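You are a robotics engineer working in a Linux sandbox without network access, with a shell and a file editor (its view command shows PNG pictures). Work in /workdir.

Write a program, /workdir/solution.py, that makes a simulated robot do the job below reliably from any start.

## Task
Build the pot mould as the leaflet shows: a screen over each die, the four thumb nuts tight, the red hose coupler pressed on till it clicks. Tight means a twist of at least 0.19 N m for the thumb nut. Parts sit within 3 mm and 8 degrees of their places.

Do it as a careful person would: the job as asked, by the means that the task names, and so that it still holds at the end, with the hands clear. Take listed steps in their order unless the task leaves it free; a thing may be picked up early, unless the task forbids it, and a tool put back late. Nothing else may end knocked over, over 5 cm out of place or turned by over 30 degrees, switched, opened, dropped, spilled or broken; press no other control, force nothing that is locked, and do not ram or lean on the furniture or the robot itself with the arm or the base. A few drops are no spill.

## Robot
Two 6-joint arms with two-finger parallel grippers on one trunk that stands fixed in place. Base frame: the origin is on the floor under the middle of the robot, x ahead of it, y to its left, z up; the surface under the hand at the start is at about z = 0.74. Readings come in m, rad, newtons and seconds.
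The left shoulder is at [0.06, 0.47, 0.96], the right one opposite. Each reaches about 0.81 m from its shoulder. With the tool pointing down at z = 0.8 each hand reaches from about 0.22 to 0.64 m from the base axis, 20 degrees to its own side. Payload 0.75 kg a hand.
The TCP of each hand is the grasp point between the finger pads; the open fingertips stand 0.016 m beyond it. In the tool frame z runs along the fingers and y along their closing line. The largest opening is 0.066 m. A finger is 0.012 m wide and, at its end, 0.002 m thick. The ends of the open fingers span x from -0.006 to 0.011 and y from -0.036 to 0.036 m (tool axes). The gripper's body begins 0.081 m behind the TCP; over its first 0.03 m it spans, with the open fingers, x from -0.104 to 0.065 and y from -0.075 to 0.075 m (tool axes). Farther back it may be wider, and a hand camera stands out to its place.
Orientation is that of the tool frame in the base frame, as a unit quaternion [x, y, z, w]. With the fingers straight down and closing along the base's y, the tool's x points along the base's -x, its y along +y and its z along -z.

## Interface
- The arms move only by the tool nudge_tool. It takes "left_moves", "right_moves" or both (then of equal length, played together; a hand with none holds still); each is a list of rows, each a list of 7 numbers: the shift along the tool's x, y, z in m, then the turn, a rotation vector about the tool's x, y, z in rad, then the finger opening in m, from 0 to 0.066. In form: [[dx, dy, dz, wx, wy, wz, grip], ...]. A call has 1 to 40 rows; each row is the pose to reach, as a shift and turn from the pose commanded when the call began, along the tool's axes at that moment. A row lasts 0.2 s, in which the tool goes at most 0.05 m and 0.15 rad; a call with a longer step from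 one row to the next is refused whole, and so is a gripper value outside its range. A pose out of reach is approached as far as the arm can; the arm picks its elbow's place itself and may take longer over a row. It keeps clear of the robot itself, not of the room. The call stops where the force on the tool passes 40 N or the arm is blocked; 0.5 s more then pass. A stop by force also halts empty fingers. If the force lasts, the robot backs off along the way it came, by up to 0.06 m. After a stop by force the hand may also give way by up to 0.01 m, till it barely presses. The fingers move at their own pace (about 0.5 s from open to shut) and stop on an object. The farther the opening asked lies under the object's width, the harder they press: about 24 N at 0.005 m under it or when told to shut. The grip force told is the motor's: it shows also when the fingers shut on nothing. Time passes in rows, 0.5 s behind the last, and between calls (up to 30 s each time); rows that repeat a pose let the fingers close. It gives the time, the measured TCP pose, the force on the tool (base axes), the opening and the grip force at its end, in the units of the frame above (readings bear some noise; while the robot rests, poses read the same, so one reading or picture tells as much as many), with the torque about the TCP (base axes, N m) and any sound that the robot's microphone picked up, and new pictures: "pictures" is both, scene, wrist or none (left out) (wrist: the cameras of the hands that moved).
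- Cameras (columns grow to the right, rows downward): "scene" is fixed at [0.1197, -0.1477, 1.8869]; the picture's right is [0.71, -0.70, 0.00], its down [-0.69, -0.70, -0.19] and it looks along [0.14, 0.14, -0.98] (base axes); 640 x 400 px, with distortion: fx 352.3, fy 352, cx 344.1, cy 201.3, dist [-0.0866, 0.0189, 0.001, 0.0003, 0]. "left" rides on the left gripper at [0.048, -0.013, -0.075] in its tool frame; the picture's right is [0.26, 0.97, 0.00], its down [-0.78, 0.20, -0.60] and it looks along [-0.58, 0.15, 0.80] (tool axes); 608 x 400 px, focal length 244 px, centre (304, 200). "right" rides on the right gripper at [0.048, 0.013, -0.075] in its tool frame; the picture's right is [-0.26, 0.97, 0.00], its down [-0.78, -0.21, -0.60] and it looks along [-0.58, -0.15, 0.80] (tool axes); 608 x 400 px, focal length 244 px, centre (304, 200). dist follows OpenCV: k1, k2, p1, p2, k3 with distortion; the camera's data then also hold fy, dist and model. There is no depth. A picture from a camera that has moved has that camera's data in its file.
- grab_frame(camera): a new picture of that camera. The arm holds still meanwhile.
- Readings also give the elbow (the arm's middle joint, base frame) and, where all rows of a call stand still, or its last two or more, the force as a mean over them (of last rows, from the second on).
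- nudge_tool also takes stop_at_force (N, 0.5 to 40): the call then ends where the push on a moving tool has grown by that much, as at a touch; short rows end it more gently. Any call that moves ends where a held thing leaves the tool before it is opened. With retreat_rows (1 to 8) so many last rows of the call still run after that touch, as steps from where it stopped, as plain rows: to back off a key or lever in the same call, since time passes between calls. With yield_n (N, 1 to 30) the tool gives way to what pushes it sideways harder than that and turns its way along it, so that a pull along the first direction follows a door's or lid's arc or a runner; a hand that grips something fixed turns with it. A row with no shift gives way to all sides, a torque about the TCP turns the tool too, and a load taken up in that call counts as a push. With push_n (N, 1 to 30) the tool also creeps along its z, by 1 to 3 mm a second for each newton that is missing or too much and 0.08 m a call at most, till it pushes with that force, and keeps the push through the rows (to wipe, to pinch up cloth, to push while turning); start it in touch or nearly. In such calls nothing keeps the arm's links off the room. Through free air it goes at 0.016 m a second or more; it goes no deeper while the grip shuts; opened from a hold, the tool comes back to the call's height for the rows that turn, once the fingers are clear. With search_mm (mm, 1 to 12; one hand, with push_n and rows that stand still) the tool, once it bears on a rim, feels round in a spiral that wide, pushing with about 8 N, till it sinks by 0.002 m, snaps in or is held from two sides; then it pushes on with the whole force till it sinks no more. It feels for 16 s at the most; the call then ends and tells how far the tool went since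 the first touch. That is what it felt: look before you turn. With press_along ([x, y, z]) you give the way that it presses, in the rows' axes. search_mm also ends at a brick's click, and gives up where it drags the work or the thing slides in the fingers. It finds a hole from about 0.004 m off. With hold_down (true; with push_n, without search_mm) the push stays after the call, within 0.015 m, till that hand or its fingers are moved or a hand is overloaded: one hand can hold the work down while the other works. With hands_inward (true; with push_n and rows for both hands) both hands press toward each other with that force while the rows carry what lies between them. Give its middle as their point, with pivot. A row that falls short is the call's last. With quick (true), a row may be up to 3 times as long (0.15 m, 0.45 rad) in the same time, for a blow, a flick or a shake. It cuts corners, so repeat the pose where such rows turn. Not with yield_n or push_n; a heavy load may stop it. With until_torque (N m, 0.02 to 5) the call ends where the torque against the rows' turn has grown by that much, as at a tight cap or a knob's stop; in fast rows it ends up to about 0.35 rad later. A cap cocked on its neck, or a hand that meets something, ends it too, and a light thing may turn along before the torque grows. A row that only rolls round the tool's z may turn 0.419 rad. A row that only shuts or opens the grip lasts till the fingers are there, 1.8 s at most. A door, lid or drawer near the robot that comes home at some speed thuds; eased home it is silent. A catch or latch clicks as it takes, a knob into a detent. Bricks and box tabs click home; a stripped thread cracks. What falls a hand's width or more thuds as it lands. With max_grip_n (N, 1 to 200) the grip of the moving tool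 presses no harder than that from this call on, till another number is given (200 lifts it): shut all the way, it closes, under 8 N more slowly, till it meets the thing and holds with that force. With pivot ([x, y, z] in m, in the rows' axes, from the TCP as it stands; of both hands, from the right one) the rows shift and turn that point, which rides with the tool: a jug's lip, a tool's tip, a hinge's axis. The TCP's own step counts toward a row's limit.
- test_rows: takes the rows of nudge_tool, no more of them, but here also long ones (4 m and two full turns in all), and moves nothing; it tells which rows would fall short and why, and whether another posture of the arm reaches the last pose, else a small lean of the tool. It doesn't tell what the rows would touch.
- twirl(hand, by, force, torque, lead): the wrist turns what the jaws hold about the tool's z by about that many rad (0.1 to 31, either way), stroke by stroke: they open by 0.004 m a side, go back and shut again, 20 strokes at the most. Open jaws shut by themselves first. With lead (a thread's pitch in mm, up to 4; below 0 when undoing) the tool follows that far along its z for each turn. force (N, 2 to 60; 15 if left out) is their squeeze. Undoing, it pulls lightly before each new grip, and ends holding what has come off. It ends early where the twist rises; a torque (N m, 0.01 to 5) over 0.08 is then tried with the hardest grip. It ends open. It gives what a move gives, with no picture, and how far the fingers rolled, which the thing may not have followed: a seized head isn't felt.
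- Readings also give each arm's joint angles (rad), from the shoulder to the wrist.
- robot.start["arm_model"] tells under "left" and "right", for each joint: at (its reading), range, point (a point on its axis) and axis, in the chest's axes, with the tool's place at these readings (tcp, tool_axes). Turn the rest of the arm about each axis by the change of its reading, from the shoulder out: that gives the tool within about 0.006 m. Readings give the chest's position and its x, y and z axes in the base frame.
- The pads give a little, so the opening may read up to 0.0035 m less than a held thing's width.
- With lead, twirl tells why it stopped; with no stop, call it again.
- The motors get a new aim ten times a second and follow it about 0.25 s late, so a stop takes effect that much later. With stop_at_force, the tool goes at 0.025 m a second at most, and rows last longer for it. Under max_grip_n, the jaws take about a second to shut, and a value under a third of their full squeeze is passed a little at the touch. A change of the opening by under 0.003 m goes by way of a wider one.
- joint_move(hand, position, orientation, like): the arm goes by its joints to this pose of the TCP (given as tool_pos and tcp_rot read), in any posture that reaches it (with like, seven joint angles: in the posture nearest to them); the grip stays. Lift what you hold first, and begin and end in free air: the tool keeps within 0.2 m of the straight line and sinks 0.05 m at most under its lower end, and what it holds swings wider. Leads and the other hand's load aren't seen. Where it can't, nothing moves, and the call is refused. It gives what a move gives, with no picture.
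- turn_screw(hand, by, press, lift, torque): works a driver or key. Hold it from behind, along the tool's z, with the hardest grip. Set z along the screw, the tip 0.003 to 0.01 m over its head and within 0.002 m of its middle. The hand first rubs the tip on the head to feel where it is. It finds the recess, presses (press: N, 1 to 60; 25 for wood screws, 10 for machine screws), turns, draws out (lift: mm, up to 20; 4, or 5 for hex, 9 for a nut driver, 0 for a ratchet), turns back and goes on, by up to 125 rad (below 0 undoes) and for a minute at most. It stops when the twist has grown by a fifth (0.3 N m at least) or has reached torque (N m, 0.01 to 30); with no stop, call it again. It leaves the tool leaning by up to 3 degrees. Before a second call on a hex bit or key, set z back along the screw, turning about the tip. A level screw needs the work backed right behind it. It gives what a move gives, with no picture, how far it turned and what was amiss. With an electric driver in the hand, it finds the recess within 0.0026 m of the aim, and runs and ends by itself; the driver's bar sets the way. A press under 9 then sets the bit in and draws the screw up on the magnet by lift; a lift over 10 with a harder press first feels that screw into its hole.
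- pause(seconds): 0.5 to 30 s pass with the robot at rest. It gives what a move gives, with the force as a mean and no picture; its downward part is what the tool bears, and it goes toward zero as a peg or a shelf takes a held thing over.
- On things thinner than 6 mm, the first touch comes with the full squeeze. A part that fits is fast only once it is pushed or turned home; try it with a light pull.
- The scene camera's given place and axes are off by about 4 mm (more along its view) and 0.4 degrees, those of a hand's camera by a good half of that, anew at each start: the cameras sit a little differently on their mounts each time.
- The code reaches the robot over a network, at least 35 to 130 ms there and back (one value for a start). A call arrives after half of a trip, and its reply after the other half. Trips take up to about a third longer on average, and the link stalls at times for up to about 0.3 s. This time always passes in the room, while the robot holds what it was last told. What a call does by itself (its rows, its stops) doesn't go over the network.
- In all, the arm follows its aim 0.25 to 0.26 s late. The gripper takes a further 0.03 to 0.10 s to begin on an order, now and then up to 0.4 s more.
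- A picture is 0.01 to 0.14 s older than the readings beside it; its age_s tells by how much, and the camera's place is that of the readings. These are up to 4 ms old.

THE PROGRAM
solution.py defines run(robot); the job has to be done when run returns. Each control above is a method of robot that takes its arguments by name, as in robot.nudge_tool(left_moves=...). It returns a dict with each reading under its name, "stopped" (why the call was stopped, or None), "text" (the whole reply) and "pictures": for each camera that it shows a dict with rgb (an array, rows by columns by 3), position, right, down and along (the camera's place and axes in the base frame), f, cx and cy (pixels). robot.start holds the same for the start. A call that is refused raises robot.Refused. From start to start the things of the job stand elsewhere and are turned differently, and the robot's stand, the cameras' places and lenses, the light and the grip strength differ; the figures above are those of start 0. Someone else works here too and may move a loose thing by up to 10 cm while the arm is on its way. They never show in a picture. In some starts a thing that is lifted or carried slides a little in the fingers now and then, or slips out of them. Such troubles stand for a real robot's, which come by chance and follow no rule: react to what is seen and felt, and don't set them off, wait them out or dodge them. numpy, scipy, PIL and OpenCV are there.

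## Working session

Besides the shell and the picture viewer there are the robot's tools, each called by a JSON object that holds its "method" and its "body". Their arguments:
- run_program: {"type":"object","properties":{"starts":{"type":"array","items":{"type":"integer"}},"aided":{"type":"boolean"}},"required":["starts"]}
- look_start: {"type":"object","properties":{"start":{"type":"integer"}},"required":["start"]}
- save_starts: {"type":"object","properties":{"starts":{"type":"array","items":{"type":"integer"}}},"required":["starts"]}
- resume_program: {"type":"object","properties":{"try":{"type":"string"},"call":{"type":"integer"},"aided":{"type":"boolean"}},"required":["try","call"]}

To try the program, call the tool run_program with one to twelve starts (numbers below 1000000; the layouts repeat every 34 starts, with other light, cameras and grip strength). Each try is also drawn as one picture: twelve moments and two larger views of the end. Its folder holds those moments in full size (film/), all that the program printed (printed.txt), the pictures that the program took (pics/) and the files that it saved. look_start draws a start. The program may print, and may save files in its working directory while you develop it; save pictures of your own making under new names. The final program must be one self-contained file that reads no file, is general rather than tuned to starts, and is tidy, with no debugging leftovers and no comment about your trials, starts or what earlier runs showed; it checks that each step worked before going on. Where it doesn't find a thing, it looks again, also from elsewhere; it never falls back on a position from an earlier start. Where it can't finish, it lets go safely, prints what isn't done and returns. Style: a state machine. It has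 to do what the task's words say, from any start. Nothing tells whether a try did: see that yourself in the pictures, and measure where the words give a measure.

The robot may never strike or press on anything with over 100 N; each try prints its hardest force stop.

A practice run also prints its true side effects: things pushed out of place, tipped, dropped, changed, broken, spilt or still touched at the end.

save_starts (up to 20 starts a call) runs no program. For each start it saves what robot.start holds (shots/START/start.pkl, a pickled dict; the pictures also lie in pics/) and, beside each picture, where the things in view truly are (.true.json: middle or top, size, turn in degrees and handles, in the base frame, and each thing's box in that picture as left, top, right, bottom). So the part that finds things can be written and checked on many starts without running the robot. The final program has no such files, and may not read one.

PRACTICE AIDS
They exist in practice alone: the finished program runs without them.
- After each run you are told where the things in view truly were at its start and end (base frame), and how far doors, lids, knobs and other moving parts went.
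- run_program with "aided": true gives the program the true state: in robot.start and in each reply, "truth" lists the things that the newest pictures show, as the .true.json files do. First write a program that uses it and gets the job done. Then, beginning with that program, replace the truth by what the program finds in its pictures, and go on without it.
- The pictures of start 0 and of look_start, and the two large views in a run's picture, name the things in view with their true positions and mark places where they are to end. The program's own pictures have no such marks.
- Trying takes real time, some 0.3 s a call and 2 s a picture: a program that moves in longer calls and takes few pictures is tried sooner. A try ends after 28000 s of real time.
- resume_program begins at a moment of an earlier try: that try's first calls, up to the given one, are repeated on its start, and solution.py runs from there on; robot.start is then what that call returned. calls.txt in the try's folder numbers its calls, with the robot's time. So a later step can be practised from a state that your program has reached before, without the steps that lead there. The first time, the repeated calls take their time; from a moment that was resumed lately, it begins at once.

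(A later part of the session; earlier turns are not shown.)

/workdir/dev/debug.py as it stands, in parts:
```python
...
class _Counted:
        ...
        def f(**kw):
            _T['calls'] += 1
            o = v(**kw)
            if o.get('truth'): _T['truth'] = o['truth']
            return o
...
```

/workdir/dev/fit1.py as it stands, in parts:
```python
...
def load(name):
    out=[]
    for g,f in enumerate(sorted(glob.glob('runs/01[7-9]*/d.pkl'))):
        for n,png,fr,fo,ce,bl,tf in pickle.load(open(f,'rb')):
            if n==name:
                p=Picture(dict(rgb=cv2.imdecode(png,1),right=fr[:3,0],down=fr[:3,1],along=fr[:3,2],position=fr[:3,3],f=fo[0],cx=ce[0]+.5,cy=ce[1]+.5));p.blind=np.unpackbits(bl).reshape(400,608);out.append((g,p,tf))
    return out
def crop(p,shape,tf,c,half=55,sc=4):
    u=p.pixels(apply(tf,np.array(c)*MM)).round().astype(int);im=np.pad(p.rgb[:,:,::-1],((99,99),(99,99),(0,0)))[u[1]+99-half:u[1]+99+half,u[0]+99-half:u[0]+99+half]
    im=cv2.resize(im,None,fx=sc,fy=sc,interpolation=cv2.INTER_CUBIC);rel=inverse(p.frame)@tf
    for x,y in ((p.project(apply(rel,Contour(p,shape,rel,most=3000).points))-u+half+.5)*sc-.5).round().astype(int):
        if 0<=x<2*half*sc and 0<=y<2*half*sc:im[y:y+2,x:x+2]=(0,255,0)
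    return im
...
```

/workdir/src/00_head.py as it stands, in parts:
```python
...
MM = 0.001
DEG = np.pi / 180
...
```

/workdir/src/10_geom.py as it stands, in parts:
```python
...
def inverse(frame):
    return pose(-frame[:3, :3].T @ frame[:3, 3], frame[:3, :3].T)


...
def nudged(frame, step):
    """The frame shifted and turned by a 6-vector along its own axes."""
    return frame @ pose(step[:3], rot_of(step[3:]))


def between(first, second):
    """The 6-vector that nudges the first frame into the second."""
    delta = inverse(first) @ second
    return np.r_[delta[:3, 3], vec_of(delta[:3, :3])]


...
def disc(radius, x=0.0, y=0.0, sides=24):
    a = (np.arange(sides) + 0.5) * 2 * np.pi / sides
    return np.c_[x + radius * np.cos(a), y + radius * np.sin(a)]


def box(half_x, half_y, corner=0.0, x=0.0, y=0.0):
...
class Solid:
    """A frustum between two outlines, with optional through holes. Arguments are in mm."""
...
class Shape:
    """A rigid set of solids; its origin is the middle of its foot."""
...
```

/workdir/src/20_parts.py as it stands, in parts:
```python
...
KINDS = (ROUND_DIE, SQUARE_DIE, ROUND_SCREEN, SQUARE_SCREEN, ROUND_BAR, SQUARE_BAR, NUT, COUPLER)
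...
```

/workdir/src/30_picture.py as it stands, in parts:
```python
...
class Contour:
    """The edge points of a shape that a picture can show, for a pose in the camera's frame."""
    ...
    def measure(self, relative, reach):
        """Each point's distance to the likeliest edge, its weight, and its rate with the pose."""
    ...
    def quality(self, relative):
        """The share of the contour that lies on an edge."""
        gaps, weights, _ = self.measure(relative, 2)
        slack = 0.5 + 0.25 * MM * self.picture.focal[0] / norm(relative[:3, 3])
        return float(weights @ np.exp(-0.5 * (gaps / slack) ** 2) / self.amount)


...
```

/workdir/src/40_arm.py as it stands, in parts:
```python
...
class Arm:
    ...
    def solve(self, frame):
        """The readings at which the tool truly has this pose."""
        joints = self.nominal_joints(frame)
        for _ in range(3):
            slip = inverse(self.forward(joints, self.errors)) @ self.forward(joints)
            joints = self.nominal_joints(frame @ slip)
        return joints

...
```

```bash
cd /workdir && cat src/50_world.py src/55_survey.py
```

```text
# ---------------------------------------------------------------------------------------------
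# What is believed about the cameras, the arms and the things
# ---------------------------------------------------------------------------------------------

FOUND = 0.5     # the share of a part's edges that must show for it to count as found


class Belief:
    """The joint covariance of everything that is estimated; each owner keeps its own mean."""

    def __init__(self):
        self.covariance = np.zeros((0, 0))

    def add(self, spread):
        block = np.arange(len(spread)) + len(self.covariance)
        self.covariance = np.pad(self.covariance, (0, len(spread)))
        self.loosen(block, spread)
        return block

    def loosen(self, block, spread):
        self.covariance[block, block] += np.square(spread)

    def reset(self, block, spread):
        self.covariance[block] = self.covariance[:, block] = 0
        self.loosen(block, spread)


class SceneCamera:
    def __init__(self, robot, belief):
        self.robot = robot
        self.given = Picture(robot.start["pictures"]["scene"]).frame
        self.block = belief.add([4 * MM, 4 * MM, 8 * MM] + [0.35 * DEG] * 3)
        self.errors = np.zeros(6)
        self.held = None

    def camera_frame(self, errors):
        return nudged(self.given, errors)

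    def picture(self):
        picture = Picture(self.robot.grab_frame(camera="scene")["pictures"]["scene"])
        picture.frame = self.camera_frame(self.errors)
        return picture


class Thing:
    """A part. Its `frame` is in the base frame, or in the tool's while an arm holds it."""

    def __init__(self, kind, frame, block):
        self.kind, self.frame, self.block = kind, frame, block
        self.sure = kind.family not in ("die", "screen")    # is it known whether it is round or square?
        self.slot = None
        self.quality = self.share = 0.0                     # in the last picture
        self.failures = 0

    @property
    def place(self):
        return self.frame[:3, 3]


def adjoint(frame):
    """Turns a nudge of a frame's child into the same motion as a nudge of the frame itself."""
    rot = frame[:3, :3]
    return np.block([[rot, np.cross(frame[:3, 3], rot.T).T], [np.zeros((3, 3)), rot]])


class World:
    """Tracks the things and calibrates arms and cameras on them, with one Kalman filter."""

    def __init__(self, robot):
        self.belief = Belief()
        self.arms = [Arm(robot, side, self.belief) for side in ("left", "right")]
        self.scene = SceneCamera(robot, self.belief)
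        self.shake = self.belief.add(np.zeros(6))
        self.things = []
        self.plate = None

    def add(self, sighting):
        thing = Thing(sighting.kind, sighting.frame, self.belief.add(np.zeros(6)))
        self.things.append(thing)
        self.put(thing, sighting.frame, standing_spread(thing.kind, 20 * MM))
        return thing

    def put(self, thing, frame, spread):
        thing.frame = frame
        self.belief.reset(thing.block, spread)

    def standing(self):
        return [thing for thing in self.things if all(thing is not arm.held for arm in self.arms)]

    @staticmethod
    def relative(camera, picture, thing):
        return inverse(camera.mount if thing is camera.held else picture.frame) @ thing.frame

    def in_view(self, camera, picture):
        """The things that may show in the picture, with their poses in the camera's frame."""
        found = {}
        for thing in self.standing():
            relative = self.relative(camera, picture, thing)
            corners = apply(relative, thing.kind.shape.corners)
            pixels = picture.project(corners[corners[:, 2] > 0.01])
            if ((pixels > 0) & (pixels < picture.size)).all(1).any():
                found[thing] = relative
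        if camera.held:
            found[camera.held] = self.relative(camera, picture, camera.held)
        return found

    @staticmethod
    def screens(view, thing=None):
        """The shapes in view that may hide the thing, or all of them."""
        def overlaps(other):
            a, b = view[thing][:3, 3], view[other][:3, 3]
            widths = sum(1.3 * np.hypot(t.kind.radius, t.kind.height) / norm(view[t][:3, 3]) for t in (thing, other))
            return norm(a / norm(a) - b / norm(b)) < widths
        return [(other.kind.shape, relative) for other, relative in view.items()
                if other is not thing and (thing is None or overlaps(other))]

    def contours(self, camera, picture):
        view = self.in_view(camera, picture)
        farthest = np.inf if camera is self.scene else 0.5
        found = {}
        for thing, relative in view.items():
            if norm(relative[:3, 3]) < farthest:
                contour = Contour(picture, thing.kind.shape, relative, self.screens(view, thing))
                if contour.amount > 6:
                    found[thing] = contour
        return found

    def turned_onto_edges(self, camera, picture, reach):
        """Camera poses, turned by up to `reach`, at which the contours lie best on edges."""
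        contours = self.contours(camera, picture)
        shifts = np.float32(level_grid(reach * picture.focal[0], 2)[:, :2])
        side = round(len(shifts) ** 0.5)
        found = []
        for roll in level_grid(reach, 1.2 * DEG)[:, 0][:2 * int(np.ceil(reach / (1.2 * DEG))) + 1]:
            frame, total = picture.frame @ pose(rot=rot_z(roll)), np.zeros(len(shifts))
            for thing, contour in contours.items():
                if thing is not camera.held:
                    pixels = np.float32(picture.project(apply(inverse(frame) @ thing.frame, contour.points)))
                    flat = np.float32((pixels - picture.centre) / picture.focal)
                    moved = pixels[:, None] + shifts + flat[:, None] * (flat @ shifts.T)[..., None]
                    total += contour.scores(moved) * contour.amount
            total = cv2.GaussianBlur(total.reshape(side, side), (0, 0), 1).ravel()
            right, down = shifts[total.argmax()] / picture.focal
            found.append((total.max(), frame @ pose(rot=rot_of((down, -right, 0)))))
        return [frame for _, frame in sorted(found, key=lambda entry: -entry[0])[:3]]

    def update(self, camera, picture, shake=1.0):
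        """Fit all that is believed to the picture. `shake` scales the hand's unmodelled error."""
        belief = self.belief
        belief.reset(self.shake, np.array([0.5 * MM] * 3 + [0.15 * DEG] * 3) * shake)
        for thing in self.things:
            thing.quality = thing.share = 0.0
        frame = picture.frame = camera.camera_frame(camera.errors)
        rates = np.zeros((6, len(belief.covariance)))
        rates[:, self.shake] = np.eye(6)
        for index, unit in zip(camera.block, np.eye(len(camera.block))):
            rates[:, index] = between(frame, camera.camera_frame(camera.errors + 1e-5 * unit)) / 1e-5
        doubt = rates @ belief.covariance @ rates.T
        turn_doubt = np.sqrt(np.linalg.eigvalsh(doubt[3:, 3:])[-1])
        starts = [frame]
        if turn_doubt > 0.6 * DEG:
            starts += self.turned_onto_edges(camera, picture, min(3 * turn_doubt, 10 * DEG))
        gain = belief.covariance @ rates.T @ np.linalg.inv(doubt)
        fits = [Fit(self, camera, picture, rates, gain @ between(frame, start)) for start in starts]
        fit = max(fits, key=lambda fit: fit.merit)
        fit.commit()
        return fit.merit

    def screens_of(self, camera, picture, thing):
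        return self.screens({**self.in_view(camera, picture), thing: self.relative(camera, picture, thing)}, thing)

    def seek_held(self, arm, picture):
        """Find the held part in the picture, also if it has slid or swung in the fingers."""
        thing, tool = arm.held, picture.frame @ inverse(arm.mount)
        shape, spread = thing.kind.shape, held_spread(thing.kind)
        frame, quality, _ = fit_alone(picture, shape, tool @ thing.frame, spread)
        starts = [tool @ pose(PINCH, rot_y(swing * DEG)) @ pose(-PINCH) @ thing.frame
                  for swing in range(-24, 25, 3 if thing.kind.family == "bar" else 8)]
        offsets = level_grid(10 * MM, 1 * MM)[:, (0, 2, 1)] @ tool[:3, :3].T
        fits = [fit_alone(picture, shape, start, spread) for start in sweep(picture, shape, starts, offsets, keep=3)]
        frame, best, _ = max(fits + [(frame, quality + 0.08, 1)], key=lambda fit: fit[1])
        moved = between(tool @ thing.frame, frame)
        log("  held", thing.kind.name, "%.2f" % quality, ["%.2f" % f[1] for f in fits], moved * 1e3)
        if best > quality + 0.08 or norm(moved[:3]) > 1.5 * MM:
            self.put(thing, inverse(tool) @ frame, spread)
        else:
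            self.belief.loosen(thing.block, spread / 4)
        return best > FOUND

    def seek_standing(self, camera, picture, thing):
        """Find a standing part in the picture round its believed pose, and tell round from square."""
        screens, fits = self.screens_of(camera, picture, thing), []
        for kind in [thing.kind] if thing.sure else [k for k in KINDS if k.family == thing.kind.family]:
            yaws = {0: [0], 2: range(-4, 5), 4: range(-45, 45, 9)}[kind.folds]
            starts = [thing.frame @ pose(rot=rot_z(yaw * DEG)) for yaw in yaws]
            spread = standing_spread(kind, 8 * MM) + np.array([0, 0, 0.3 * MM, 0.2 * DEG, 0.2 * DEG, 0])
            for start in sweep(picture, kind.shape, starts, level_grid(15 * MM, 1.25 * MM), screens, keep=2):
                frame, quality, share = fit_alone(picture, kind.shape, start, spread, screens)
                fits.append(Sighting(kind, frame, quality * min(share / 0.3, 1)))
        best = max(fits, key=lambda fit: fit.merit, default=Sighting(thing.kind, thing.frame, 0))
        log("  seek", thing.kind.name, ["%s %.2f" % (f.kind.name[0], f.merit) for f in fits], between(thing.frame, best.frame) * 1e3)
        if best.merit > FOUND:
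            thing.kind, thing.sure = best.kind, True
            level = pose((*best.frame[:2, 3], thing.place[2]), rot_z(yaw_of(best.frame)))
            self.put(thing, level, standing_spread(best.kind, 8 * MM))
        return best.merit > FOUND

    def look(self, camera, thing=None):
        """Take a picture and learn from it. With a thing: search for it, and tell if it was found."""
        picture = self.picture = camera.picture()
        found = thing is not None and (self.seek_held(camera, picture) if thing is camera.held
                                       else self.seek_standing(camera, picture, thing))
        merit = self.update(camera, picture)
        record(self, camera, picture, merit)
        return found


class Fit:
    """One attempt to explain a picture by a change of all that the world believes."""

    GOOD = 0.4

    def __init__(self, world, camera, picture, camera_rates, change):
        self.world, self.camera, self.picture, self.change = world, camera, picture, change
        picture.frame = self.camera_frame()
        self.contours = world.contours(camera, picture)
        self.rates = {}
        for thing in self.contours:
            rates = -adjoint(inverse(thing.frame) @ picture.frame) @ camera_rates * (thing is not camera.held)
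            rates[:, thing.block] = np.eye(6)
            self.rates[thing] = rates
        self.used = list(self.contours)
        for reach in (3, 2) if camera is world.scene else (8, 6, 5, 4, 3, 3, 2):
            self.step(reach)
        self.judge()
        self.used = [thing for thing in self.contours if self.qualities[thing] > self.GOOD * self.leniency(thing)]
        for reach in (2, 1.5):
            self.step(reach)
        self.judge()

    def leniency(self, thing):
        return 0.6 if thing is self.world.plate else 1.0

    def camera_frame(self):
        frame = self.camera.camera_frame(self.camera.errors + self.change[self.camera.block])
        return nudged(frame, self.change[self.world.shake])

    def relatives(self, things):
        eye = inverse(self.camera_frame())
        return [(thing, (inverse(self.camera.mount) if thing is self.camera.held else eye)
                 @ nudged(thing.frame, self.change[thing.block])) for thing in things]

    def step(self, reach):
        covariance = self.world.belief.covariance
        self.information, pull = np.zeros_like(covariance), np.zeros(len(covariance))
        for thing, relative in self.relatives(self.used):
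            matrix, vector = self.contours[thing].equations(relative, reach)
            rates = self.rates[thing]
            bias = 0.15 * MM + 0.15 * norm(relative[:3, 3]) / self.picture.focal[0]
            sight = relative[:3, :3].T @ relative[:3, 3] / thing.kind.radius
            doubt = np.diag([bias] * 3 + [bias / thing.kind.radius] * 3) ** 2
            doubt[:3, :3] += np.outer(sight, sight) * (bias * 0.7) ** 2
            discount = rates.T @ np.linalg.inv(np.eye(6) + matrix @ doubt)
            self.information += discount @ matrix @ rates
            pull += discount @ (vector + matrix @ rates @ self.change)
        self.change = np.linalg.solve(np.eye(len(pull)) + covariance @ self.information, covariance @ pull)

    def judge(self):
        self.qualities = {thing: self.contours[thing].quality(relative)
                          for thing, relative in self.relatives(self.contours)}
        amounts = [contour.amount for contour in self.contours.values()]
        self.merit = float(np.dot(amounts, list(self.qualities.values())) / (sum(amounts) + 5))

    def commit(self):
        belief = self.world.belief
        for thing, contour in self.contours.items():
            thing.quality, thing.share = self.qualities[thing], contour.share
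        self.picture.frame = self.camera_frame()
        for owner in (*self.world.arms, self.world.scene):
            owner.errors = owner.errors + self.change[owner.block]
        for thing in self.world.things:
            thing.frame = nudged(thing.frame, self.change[thing.block])
        after = np.linalg.solve(np.eye(len(self.change)) + belief.covariance @ self.information, belief.covariance)
        belief.covariance = (after + after.T) / 2


def covered(picture, view):
    """Mask of the pixels that the things in view take up."""
    mask = np.zeros_like(picture.blind)
    for thing, relative in view.items():
        for solid in thing.kind.shape.solids:
            picture.cover(mask, apply(relative, solid.corners), rim=1)
    return mask


def missing(world, family):
    return COUNTS[family] - sum(thing.kind.family == family for thing in world.things)


def discover(world, camera, picture):
    """Add the parts that the picture shows on the table and that are not known yet."""
    added = 0
    for family in COUNTS:
        if missing(world, family) <= 0:
            continue
        view = world.in_view(camera, picture)
        known, screens = covered(picture, view), world.screens(view)
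        spots = [spot for spot in colour_spots(picture, family, known)
                 if camera is world.scene or norm(spot - picture.frame[:3, 3]) < 0.55]
        for sighting in sorted((identify(picture, family, spot, screens, known) for spot in spots),
                               key=lambda sighting: -sighting.merit):
            if sighting.merit < (0.36 if camera is world.scene else 0.5) or missing(world, family) <= 0:
                break
            if all(norm(sighting.frame[:3, 3] - thing.place) > (0.07 if family == "bar" else 0.025)
                   for thing in world.standing()):
                world.add(sighting)
                added += 1
                log("found", sighting.kind.name, fmt(sighting.frame), "%.2f" % sighting.merit)
    if added:
        world.update(camera, picture)
    return added
```

```bash
cd /workdir && cat dev/exp_base.py dev/exp6.py dev/debug.py dev/fit1.py dev/lg.sh dev/show.py
```

```text
def park(arm):
    arm.follow([np.array([arm.sign*1.0,-0.45,1.9,0,1.6,0])])
def boot(robot,sides=('left','right')):
    w=World(robot)
    for a in w.arms:
        a.sync();park(a)
    pic=w.scene.picture();w.plate=w.add(find_plate(pic));discover(w,w.scene,pic);record(w,w.scene,pic,0)
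    for a in w.arms:
        if a.side not in sides:continue
        P=w.plate.place;ok=False
        for k,(dy,t,z) in enumerate([(0,10,.91),(-80,0,.87),(80,0,.87),(0,30,.86),(160,-20,.87)]):
            h=a.heading(P);d=min(norm((P-a.shoulder)[:2])-.03,.57+.2*np.sin(t*DEG)*np.cos(dy*DEG))
            a.go(hand_pose([*(a.shoulder[:2]+d*np.array([np.cos(h),np.sin(h)])),z],h+dy*DEG,t*DEG));a.command([a.aim])
            ok=ok or a.fit_mount()
            w.look(a)
        log(a.errors*1e3)
        if len(sides)>1:park(a)
    log('BOOTED')
    return w
def near(w,x,y):return min(w.things,key=lambda t:norm(t.place[:2]-(x,y)))
def truth(p):
    T=_T['truth'] or []
    if isinstance(T,dict):T=T['things']
    if T:
        t=min(T,key=lambda t:norm(np.array(t['centre'])-p))
        if norm(np.array(t['centre'])-p)<.03:return (t['centre'],t['yaw'],t['tilt'],t['foot_top_z'])
def st(a):return 'F %s M %s open %.1f'%(a.force,a.moment,a.opening*1e3)
def pick(w,a,t,yaw,tilt,h,off=0,opening=.05,lift=.11):
    G=lambda:hand_pose(apply(t.frame,[0,off,h]),yaw+(yaw_of(t.frame) if t.kind.folds else 0),tilt)
    assert a.solve(G())[2]>.55,a.solve(G())
    a.grip=opening;a.travel(shifted(G(),z=.1));w.look(a,t)
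    a.settle(shifted(G(),z=t.kind.height-h+.018),2*MM);w.look(a,t);log('seen',fmt(t.frame),t.quality,truth(t.place))
    a.settle(shifted(G(),z=t.kind.height-h+.007),MM);G=G()
    a.go(G,pace=.15);log('down',st(a),a.miss(G)*1e3)
    a.set_grip(0);log('shut',st(a))
    a.held=t;w.put(t,inverse(a.tool)@t.frame,held_spread(t.kind))
    a.go(shifted(G,z=lift),pace=.4);log('up',st(a),a.miss(shifted(G,z=lift))*1e3);w.look(a,t);log('held',fmt(a.tool@t.frame),truth((a.tool@t.frame)[:3,3]))
    return G
def over(w,a,goal,yaw,hover):
    t=a.held
    def G():
        g=goal()
        c=[g@pose(rot=rot_z(k))@inverse(t.frame) for k in np.arange(t.kind.folds or 720)*2*np.pi/(t.kind.folds or 720)]
        return min(c,key=lambda f:abs(wrap(hand_angles(f)[0]-yaw)))
    assert a.solve(G())[2]>.55,a.solve(G())
    a.travel(shifted(G(),z=.075),.7);a.settle(shifted(G(),z=hover+.008),2*MM);w.look(a,t)
    a.settle(shifted(G(),z=hover),.7*MM);log('over',fmt(inverse(goal())@a.tool@t.frame),truth((a.tool@t.frame)[:3,3]))
    return G()
def lower(w,a,goal,G,zs):
    for z in zs:
        a.heard='';a.go(shifted(G,z=z*MM),pace=.07);log('lower',z,fmt(inverse(goal())@a.tool@a.held.frame),st(a))
        if 'click' in a.heard:break
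def place(w,a,goal,yaw,hover,zs,opening=None,err=(0,0)):
    t=a.held;G=over(w,a,lambda:shifted(goal(),*err),yaw,hover);lower(w,a,goal,G,zs)
    w.look(a,t);log('held',fmt(inverse(goal())@a.tool@t.frame))
    release(w,a,goal,G,opening)
def release(w,a,goal,G,opening=None):
    t=a.held
    G=a.tool;a.go(G);a.set_grip(opening or a.opening+.012);a.held=None;w.put(t,goal(),held_spread(t.kind))
    a.go(shifted(G,z=.04),pace=.3);w.look(a);log('placed',fmt(inverse(goal())@t.frame),t.quality,truth(t.place+[0,0,.01]))
    a.go(shifted(G,z=.08))
def slot(w,x,y,z=DECK):return lambda:w.plate.frame@pose(np.array([x,y,z])*MM)

def run(robot):
    which=[352.3, 364.7, 526.5].index(robot.start['pictures']['scene']['f'])
    robot=_Counted(robot);w=boot(robot,['left']);A,B=w.arms
    bar=near(w,.591,.442)
    if which==0:
        t=near(w,.261,.006);pick(w,A,t,-60*DEG,30*DEG,.019,opening=.04)
        g=slot(w,NIPPLE_X,0,BLOCK_TOP);G=over(w,A,g,-45*DEG,.018)
        lower(w,A,g,G,(12,8,4,0,-4,-8,-12,-16,-20,-24));w.look(A,t);log('held',fmt(inverse(g())@A.tool@t.frame))
        release(w,A,g,G);return
    pick(w,A,bar,-90*DEG,25*DEG,.0045,opening=.066,lift=.12);place(w,A,slot(w,ROW,0),-90*DEG,.028,[22,18,16,14,10,0],.066)
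    log('NUT');tilt=(0 if which==1 else 25)*DEG
    t=near(w,.33,.06);pick(w,A,t,-60*DEG,tilt,.0195,opening=.042)
    g=slot(w,ROW,116,STUD_TOP);G=over(w,A,g,(-40 if which==1 else 40)*DEG,.006)
    lower(w,A,g,G,(3,0,-2,-4))
    if which==1:
        for k in range(5):
            r=robot.twirl(hand='left',by=6.28 if k==0 else 20,lead=1.25,torque=.25);A.read(r);note(A,r);log(fmt(inverse(g())@A.tool@t.frame),st(A))
            w.look(A);log(truth(g()[:3,3]))
        A.aim=A.joints-sag(A.joints)
    else:
        z=.0195-.003
        for k in range(24):
            H=lambda y:hand_pose(g()[:3,3]+[0,0,z],y*DEG,tilt)
            A.go(*[H(y) for y in range(20,-121,-20)]);log(k,'%.1f'%(z*1e3),A.miss(H(-120))*1e3,st(A),truth(g()[:3,3]))
            A.set_grip(.04);A.held=None;z-=.00055;z=max(z,.008);w.put(t,shifted(g(),z=z-.0195+.002),[.0005,.0005,.003,0,0,0]);w.look(A);log('   z %.1f'%((t.place-g()[:3,3])[2]*1e3),t.quality)
            if t.quality>.5:z=(t.place-g()[:3,3])[2]+.0195
            A.go(*[H(y) for y in range(-100,41,20)]);A.set_grip(0)
        A.held=t
    release(w,A,lambda:shifted(g(),z=-.012),G,.045)
# ---- development only
import time as _time, pickle as _pickle
np.set_printoptions(linewidth=220, suppress=True, precision=2)
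_T = {'t': 0.0, 'n': 0, 'calls': 0, 'tag': '', 'truth': None}
_KNOWN = {'stopped','text','time_s','chest position','chest axes','truth','pictures'}
_LOG = open('log.txt', 'w')
def log(*a):
    print('[%d %.0fs]' % (_T['calls'], _T['t']), *a, file=_LOG, flush=True)
_TR = open('trace.txt', 'w')
def trace(arm):
    print('A', arm.side, *arm.aim.round(5), file=_TR)
def note(arm, reply):
    print('R', arm.side, *arm.joints.round(5), *arm.force, *arm.moment, arm.opening, arm.squeeze, _T['calls'], file=_TR, flush=True)
    _T['t'] = reply['time_s']
    extra = {k: v for k, v in reply.items() if k not in _KNOWN and not k.startswith(('left_', 'right_')) and 'allow a turn' not in k}
    if extra or reply['stopped']: log('  NOTE', arm.side, reply['stopped'], extra)
def record(world, camera, picture, merit):
    _T['n'] += 1
    sc = 2
    im = cv2.resize(picture.rgb[:, :, ::-1], None, fx=sc, fy=sc, interpolation=cv2.INTER_CUBIC)
    view = world.in_view(camera, picture)
    for thing, c in world.contours(camera, picture).items():
        u = ((picture.project(apply(view[thing], c.points)) + .5) * sc - .5).round().astype(int)
        col = (0, 0, 255) if thing.quality > .4 else (255, 0, 255)
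        for x, y in u: im[y:y + 2, x:x + 1] = col
        cv2.putText(im, '%d' % (thing.quality * 100), tuple(int(a) for a in u.max(0)), 0, .5, (0, 255, 255), 1)
    cs, _ = cv2.findContours(picture.blind, cv2.RETR_LIST, cv2.CHAIN_APPROX_SIMPLE)
    cv2.drawContours(im, [c * sc for c in cs], -1, (0, 120, 0), 1)
    name = 'v%04d_%s' % (_T['calls'], getattr(camera, 'side', 'scene')[0])
    cv2.imwrite(name + '.jpg', im, [cv2.IMWRITE_JPEG_QUALITY, 88])
    sh = between(camera.camera_frame(camera.errors), picture.frame)
    bad = ['%s%d:%.2f/%.2f' % (t.kind.family, world.things.index(t), t.quality, t.share) for t in world.things if t.share > .3 and t.quality < .4]
    log('  look', name, 'merit %.2f' % merit, 'shake %.1fmm %.2fdeg' % (norm(sh[:3]) * 1e3, norm(sh[3:]) / DEG), *bad)
class _Counted:
    def __init__(s, r): s.r = r
    def __getattr__(s, k):
        v = getattr(s.r, k)
        if not callable(v) or k == 'Refused': return v
        def f(**kw):
            _T['calls'] += 1
            o = v(**kw)
            if o.get('truth'): _T['truth'] = o['truth']
            return o
        return f
def fmt(f):
    return '(%.1f %.1f %.1f y%.1f l%.1f)' % (*(f[:3, 3] * 1e3), yaw_of(f) / DEG, lean_of(f) / DEG)


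import pickle,glob,sys
for f in ['00_head','10_geom','20_parts','30_picture']:exec(open(f'/workdir/src/{f}.py').read())
np.set_printoptions(linewidth=200,suppress=True,precision=2)
def load(name):
    out=[]
    for g,f in enumerate(sorted(glob.glob('runs/01[7-9]*/d.pkl'))):
        for n,png,fr,fo,ce,bl,tf in pickle.load(open(f,'rb')):
            if n==name:
                p=Picture(dict(rgb=cv2.imdecode(png,1),right=fr[:3,0],down=fr[:3,1],along=fr[:3,2],position=fr[:3,3],f=fo[0],cx=ce[0]+.5,cy=ce[1]+.5));p.blind=np.unpackbits(bl).reshape(400,608);out.append((g,p,tf))
    return out
def crop(p,shape,tf,c,half=55,sc=4):
    u=p.pixels(apply(tf,np.array(c)*MM)).round().astype(int);im=np.pad(p.rgb[:,:,::-1],((99,99),(99,99),(0,0)))[u[1]+99-half:u[1]+99+half,u[0]+99-half:u[0]+99+half]
    im=cv2.resize(im,None,fx=sc,fy=sc,interpolation=cv2.INTER_CUBIC);rel=inverse(p.frame)@tf
    for x,y in ((p.project(apply(rel,Contour(p,shape,rel,most=3000).points))-u+half+.5)*sc-.5).round().astype(int):
        if 0<=x<2*half*sc and 0<=y<2*half*sc:im[y:y+2,x:x+2]=(0,255,0)
    return im
if __name__=='__main__':
    rows=[]
    for name,c,h,sc in(('hose coupler',(0,0,22),55,4),('round screen',(0,0,18),73,3),('square screen',(0,0,18),73,3)):
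        k=next(k for k in KINDS if k.name==name);D=load(name)
        rows.append(np.hstack([cv2.resize(crop(p,k.shape,tf,c,h,sc),(440,440)) for g,p,tf in (D[0],D[2],D[4],D[-1])]))
    cv2.imwrite('tmp/m.png',np.vstack(rows))
#!/bin/bash
# lg.sh start from-pattern : log of the newest run of that start
d=$(ls -d /workdir/runs/*_start$1 | tail -1)
sed -n "/$2/,\$p" $d/log.txt | tr -s ' ' | sed 's/^\[\([0-9]*\)[^]]*\] /\1 /'
import sys,cv2,numpy as np
# usage: show.py out cols scale rot files...
out,cols,sc,rot=sys.argv[1],int(sys.argv[2]),float(sys.argv[3]),int(sys.argv[4])
ims=[]
for f in sys.argv[5:]:
    im=cv2.imread(f)
    if rot: im=im[::-1,::-1]
    im=cv2.resize(im,None,fx=sc,fy=sc,interpolation=cv2.INTER_CUBIC if sc>1 else cv2.INTER_AREA)
    cv2.putText(im,f.split('/')[-1][:-4],(5,16),0,0.55,(0,255,255),1)
    ims.append(im)
h=max(i.shape[0] for i in ims);w=max(i.shape[1] for i in ims)
ims=[np.pad(i,((0,h-i.shape[0]),(0,w-i.shape[1]),(0,0))) for i in ims]
while len(ims)%cols: ims.append(ims[0]*0)
cv2.imwrite(out,np.vstack([np.hstack(ims[i:i+cols]) for i in range(0,len(ims),cols)]))
```

```bash
cd /workdir && cat dev/exp7.py && ls runs | tail -30 && python3 - <<'E'
import sys
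sys.path.insert(0,'dev')
from fit1 import *
for n in [k.name for k in KINDS]:
    print(n,[(g) for g,p,tf in load(n)])
E
```

```text
def run(robot):
    robot=_Counted(robot);w=boot(robot,['right']);B,A=w.arms;D=[]
    def keep(t):
        p=w.picture;D.append((t.kind.name,cv2.imencode('.png',p.rgb)[1],p.frame,p.focal,p.centre,np.packbits(p.blind),t.frame))
    for xy in((.266,.006),(.328,-.069),(.356,-.195),(.369,-.38)):
        t=near(w,*xy);h=A.heading(t.place);A.travel(hand_pose(t.place+(0,0,.11),h,.3));w.look(A,t)
        for dy,tilt in((0,0),(40,20),(-40,35)):
            u=rot_z(h+dy*DEG)[:,0]
            A.travel(hand_pose(t.place+(0,0,t.kind.height+.012)-u*tilt*.0006,h+dy*DEG,tilt*DEG),.5);A.command([A.aim]);w.look(A,t);keep(t)
        A.go(shifted(A.tool,z=.06))
    for loc in((94,0,50),(32,-116,68),(-32,-116,68)):
        p=apply(w.plate.frame,np.array(loc)*MM);h=A.heading(p)
        for dy,tilt in((30,25),(-25,35)):
            A.travel(hand_pose(p-rot_z(h+dy*DEG)[:,0]*.015,h+dy*DEG,tilt*DEG),.5);A.command([A.aim]);w.look(A);keep(w.plate)
        A.go(shifted(A.tool,z=.04))
    _pickle.dump(D,open('d.pkl','wb'))
    for t in _T['truth']:log(t)
002_start1
003_start10
005_start4
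006_start4
007_start0
008_start0
009_start0
010_start0
011_start0
012_start0
013_start0
013_start10
013_start16
014_start0
014_start34
016_start0
016_start34
016_start68
017_start0
017_start34
017_start68
round die []
square die []
round screen [0, 0, 0, 1, 1, 1, 2, 2, 2]
square screen [0, 0, 0, 1, 1, 1, 2, 2, 2]
round-hole bar []
square-hole bar []
thumb nut [0, 0, 0, 1, 1, 1, 1, 1, 1, 2, 2, 2, 2, 2, 2]
hose coupler [0, 0, 0]
```

View /workdir/start0/pics/000_scene.png

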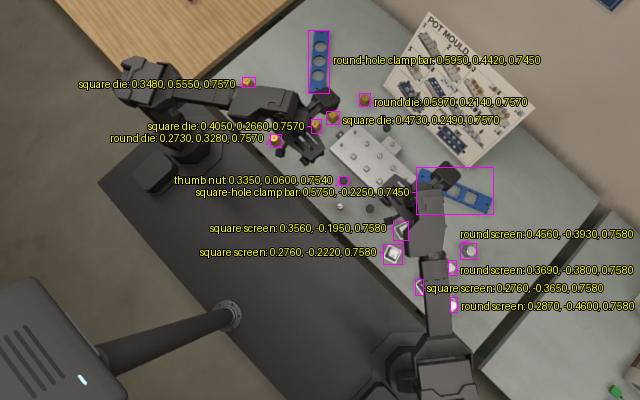

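```bash
cd /workdir && sed -i "s/for g,p,tf in (D\[0\],D\[2\],D\[4\],D\[-1\])/for g,p,tf in (D[0],D[1],D[-1])/" dev/fit1.py && OMP_NUM_THREADS=1 python3 dev/fit1.py && echo ok
```

```text
ok
```

View /workdir/tmp/m.png

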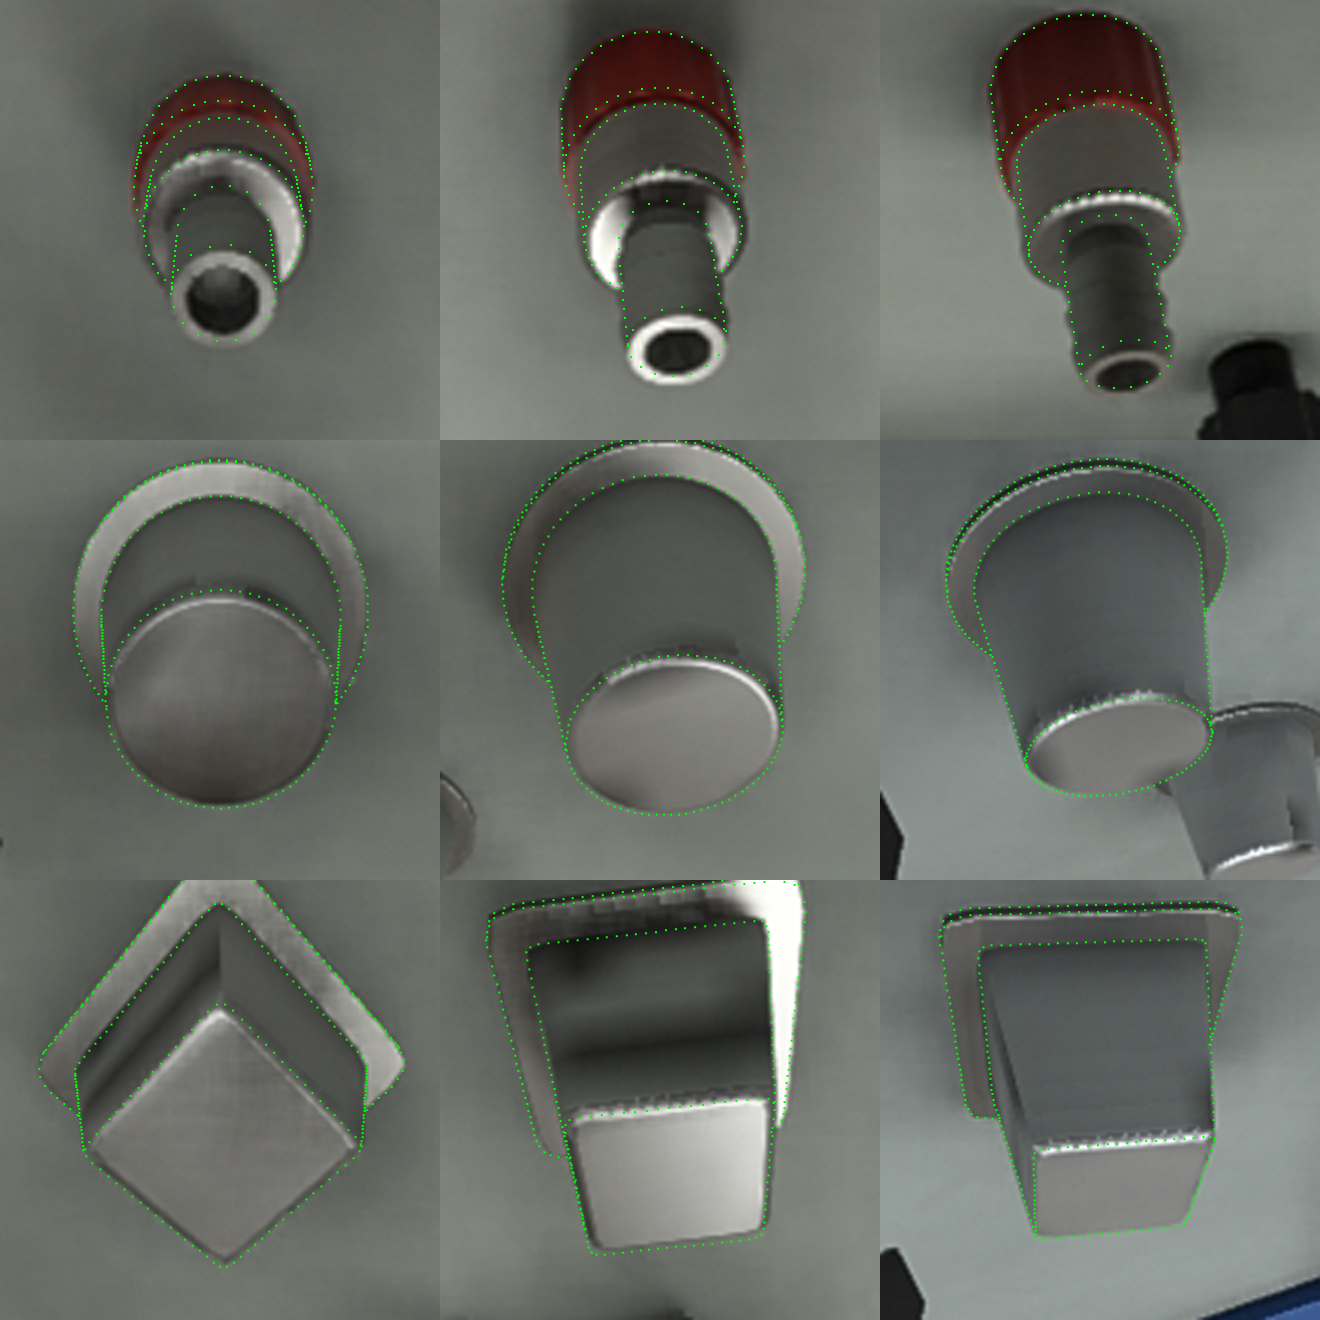

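```bash
cd /workdir && cat > dev/fit2.py <<'E'
import sys
sys.path.insert(0,'dev')
from fit1 import *
def fit(name,make,x0,prior=1.0):
    D=load(name);x=np.array(x0,float);n=len(x)
    frames=[tf.copy() for g,p,tf in D];f0=[f.copy() for f in frames]
    for it,reach in enumerate((4,4,3,3,3,2,2,2,1.5,1.5,1.5)):
        S=make(x);Sp=[make(x+1e-3*u) for u in np.eye(n)]
        N=n+6*len(D);H=np.zeros((N,N));b=np.zeros(N);qs=[]
        H[:n,:n]+=np.eye(n)/prior**2;b[:n]-=(x-x0)/prior**2
        for k,(g,p,_) in enumerate(D):
            rel=inverse(p.frame)@frames[k];c=Contour(p,S,rel,most=9999)
            idx=[np.argmin(np.abs(S.samples[:,:3]-q).sum(1)) for q in c.points]
            gaps,w,r=c.measure(rel,reach);w=w/(1+(gaps/(.6*reach))**2)**2/(.5*reach)**2*.2
            q=c.quality(rel);qs.append(q)
            if it>3 and q<.4:w=w*0
            J=np.zeros((len(gaps),N));J[:,n+6*k:n+6*k+6]=r
            for j in range(n):
                if len(Sp[j].samples)==len(S.samples):J[:,j]=((Sp[j].samples[idx,:3]-S.samples[idx,:3])/1e-3*r[:,:3]).sum(1)
            H+=J.T@(J*w[:,None]);b+=J.T@(w*gaps)
            P=np.diag(np.array([1*MM,1*MM,.3*MM,.15*DEG,.15*DEG,1*DEG if 'square' in name else 1e-5])**-2)
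            s=slice(n+6*k,n+6*k+6);H[s,s]+=P;b[s]-=P@between(f0[k],frames[k])
        d=np.linalg.solve(H,b);x+=d[:n]
        frames=[nudged(f,d[n+6*k:n+6*k+6]) for k,f in enumerate(frames)]
    print(name,x,np.sqrt(np.diag(np.linalg.inv(H))[:n]),np.array(qs))
    print(np.array([between(a,f)[:3]*1e3 for a,f in zip(f0,frames)]).T)
    return make(x),[(p,f) for (g,p,_),f in zip(D,frames)]
if __name__=='__main__':
    rows=[]
    S,D=fit('hose coupler',lambda x:Shape(Solid(0,x[0],disc(x[1])),Solid(x[0],x[2],disc(x[3])),Solid(x[2],x[4],disc(x[5],sides=16),holes=[disc(x[6],sides=16)])),[13,11.9,26,9.9,44,5.3,3.6])
    rows.append(np.hstack([crop(p,S,f,(0,0,22)) for p,f in D]))
    S,D=fit('thumb nut',lambda x:Shape(Solid(0,x[0],disc(x[1])),Solid(x[0],x[2],disc(x[3]))),[14.8,8.6,26.9,13.6])
    rows.append(np.hstack([crop(p,S,f,(0,0,14)) for p,f in D[3:6]]))
    rows.append(np.hstack([crop(p,S,f,(0,0,14)) for p,f in D[0:3]]))
    cv2.imwrite('tmp/m.png',np.vstack(rows))
    fit('round screen',lambda x:Shape(Solid(0,x[0],disc(x[1],sides=40)),Solid(x[0],x[2],disc(x[3],sides=40),disc(x[4],sides=40))),[1.4,26.2,36.7,21.3,16.1])
    fit('square screen',lambda x:Shape(Solid(0,x[0],box(x[1],x[1],4.4)),Solid(x[0],x[2],box(x[3],x[3],1.5),box(x[4],x[4],1.5))),[1.4,24.6,36.7,19,14.3])
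E
OMP_NUM_THREADS=1 python3 dev/fit2.py
```

```text
hose coupler [12.8  11.93 26.12 10.31 44.41  5.68  3.76] [0.38 0.13 0.36 0.12 0.29 0.12 0.16] [0.76 0.78 0.79]
[[ 0.08 -0.05 -0.05]
 [ 0.05  0.06 -0.01]
 [-0.01  0.01  0.02]]
thumb nut [14.57  8.67 26.79 13.6 ] [0.24 0.12 0.18 0.06] [0.02 0.02 0.07 0.75 0.78 0.75 0.7  0.77 0.83 0.77 0.79 0.8  0.72 0.82 0.83]
[[ 0.    0.    0.    0.04  0.01  0.08 -0.16  0.02  0.   -0.    0.07  0.05  0.01  0.05  0.03]
 [ 0.    0.    0.    0.01  0.07  0.03 -0.1   0.06  0.01  0.12  0.13  0.01 -0.14  0.13  0.  ]
 [ 0.    0.    0.   -0.03 -0.04 -0.03 -0.02 -0.03  0.05 -0.    0.04  0.04 -0.01  0.01  0.11]]
round screen [ 2.11 26.12 36.7  21.47 15.74] [0.16 0.07 0.15 0.07 0.07] [0.77 0.76 0.78 0.77 0.71 0.76 0.79 0.77 0.79]
[[ 0.14  0.01 -0.12  0.1  -0.21 -0.14  0.1   0.02 -0.16]
 [ 0.08 -0.14  0.04  0.01 -0.11  0.36  0.03 -0.07  0.06]
 [-0.09 -0.   -0.09  0.06  0.1   0.1  -0.05 -0.02 -0.06]]
square screen [ 1.8  24.59 36.51 19.34 14.35] [0.15 0.06 0.15 0.07 0.06] [0.84 0.65 0.83 0.82 0.68 0.79 0.83 0.74 0.85]
[[ 0.04 -0.38  0.02  0.02 -0.45 -0.09  0.04 -0.06 -0.05]
 [ 0.   -0.01  0.01  0.03 -0.07  0.15 -0.01 -0.03  0.09]
 [ 0.05 -0.03 -0.05  0.05 -0.06  0.03 -0.01 -0.03 -0.02]]
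```

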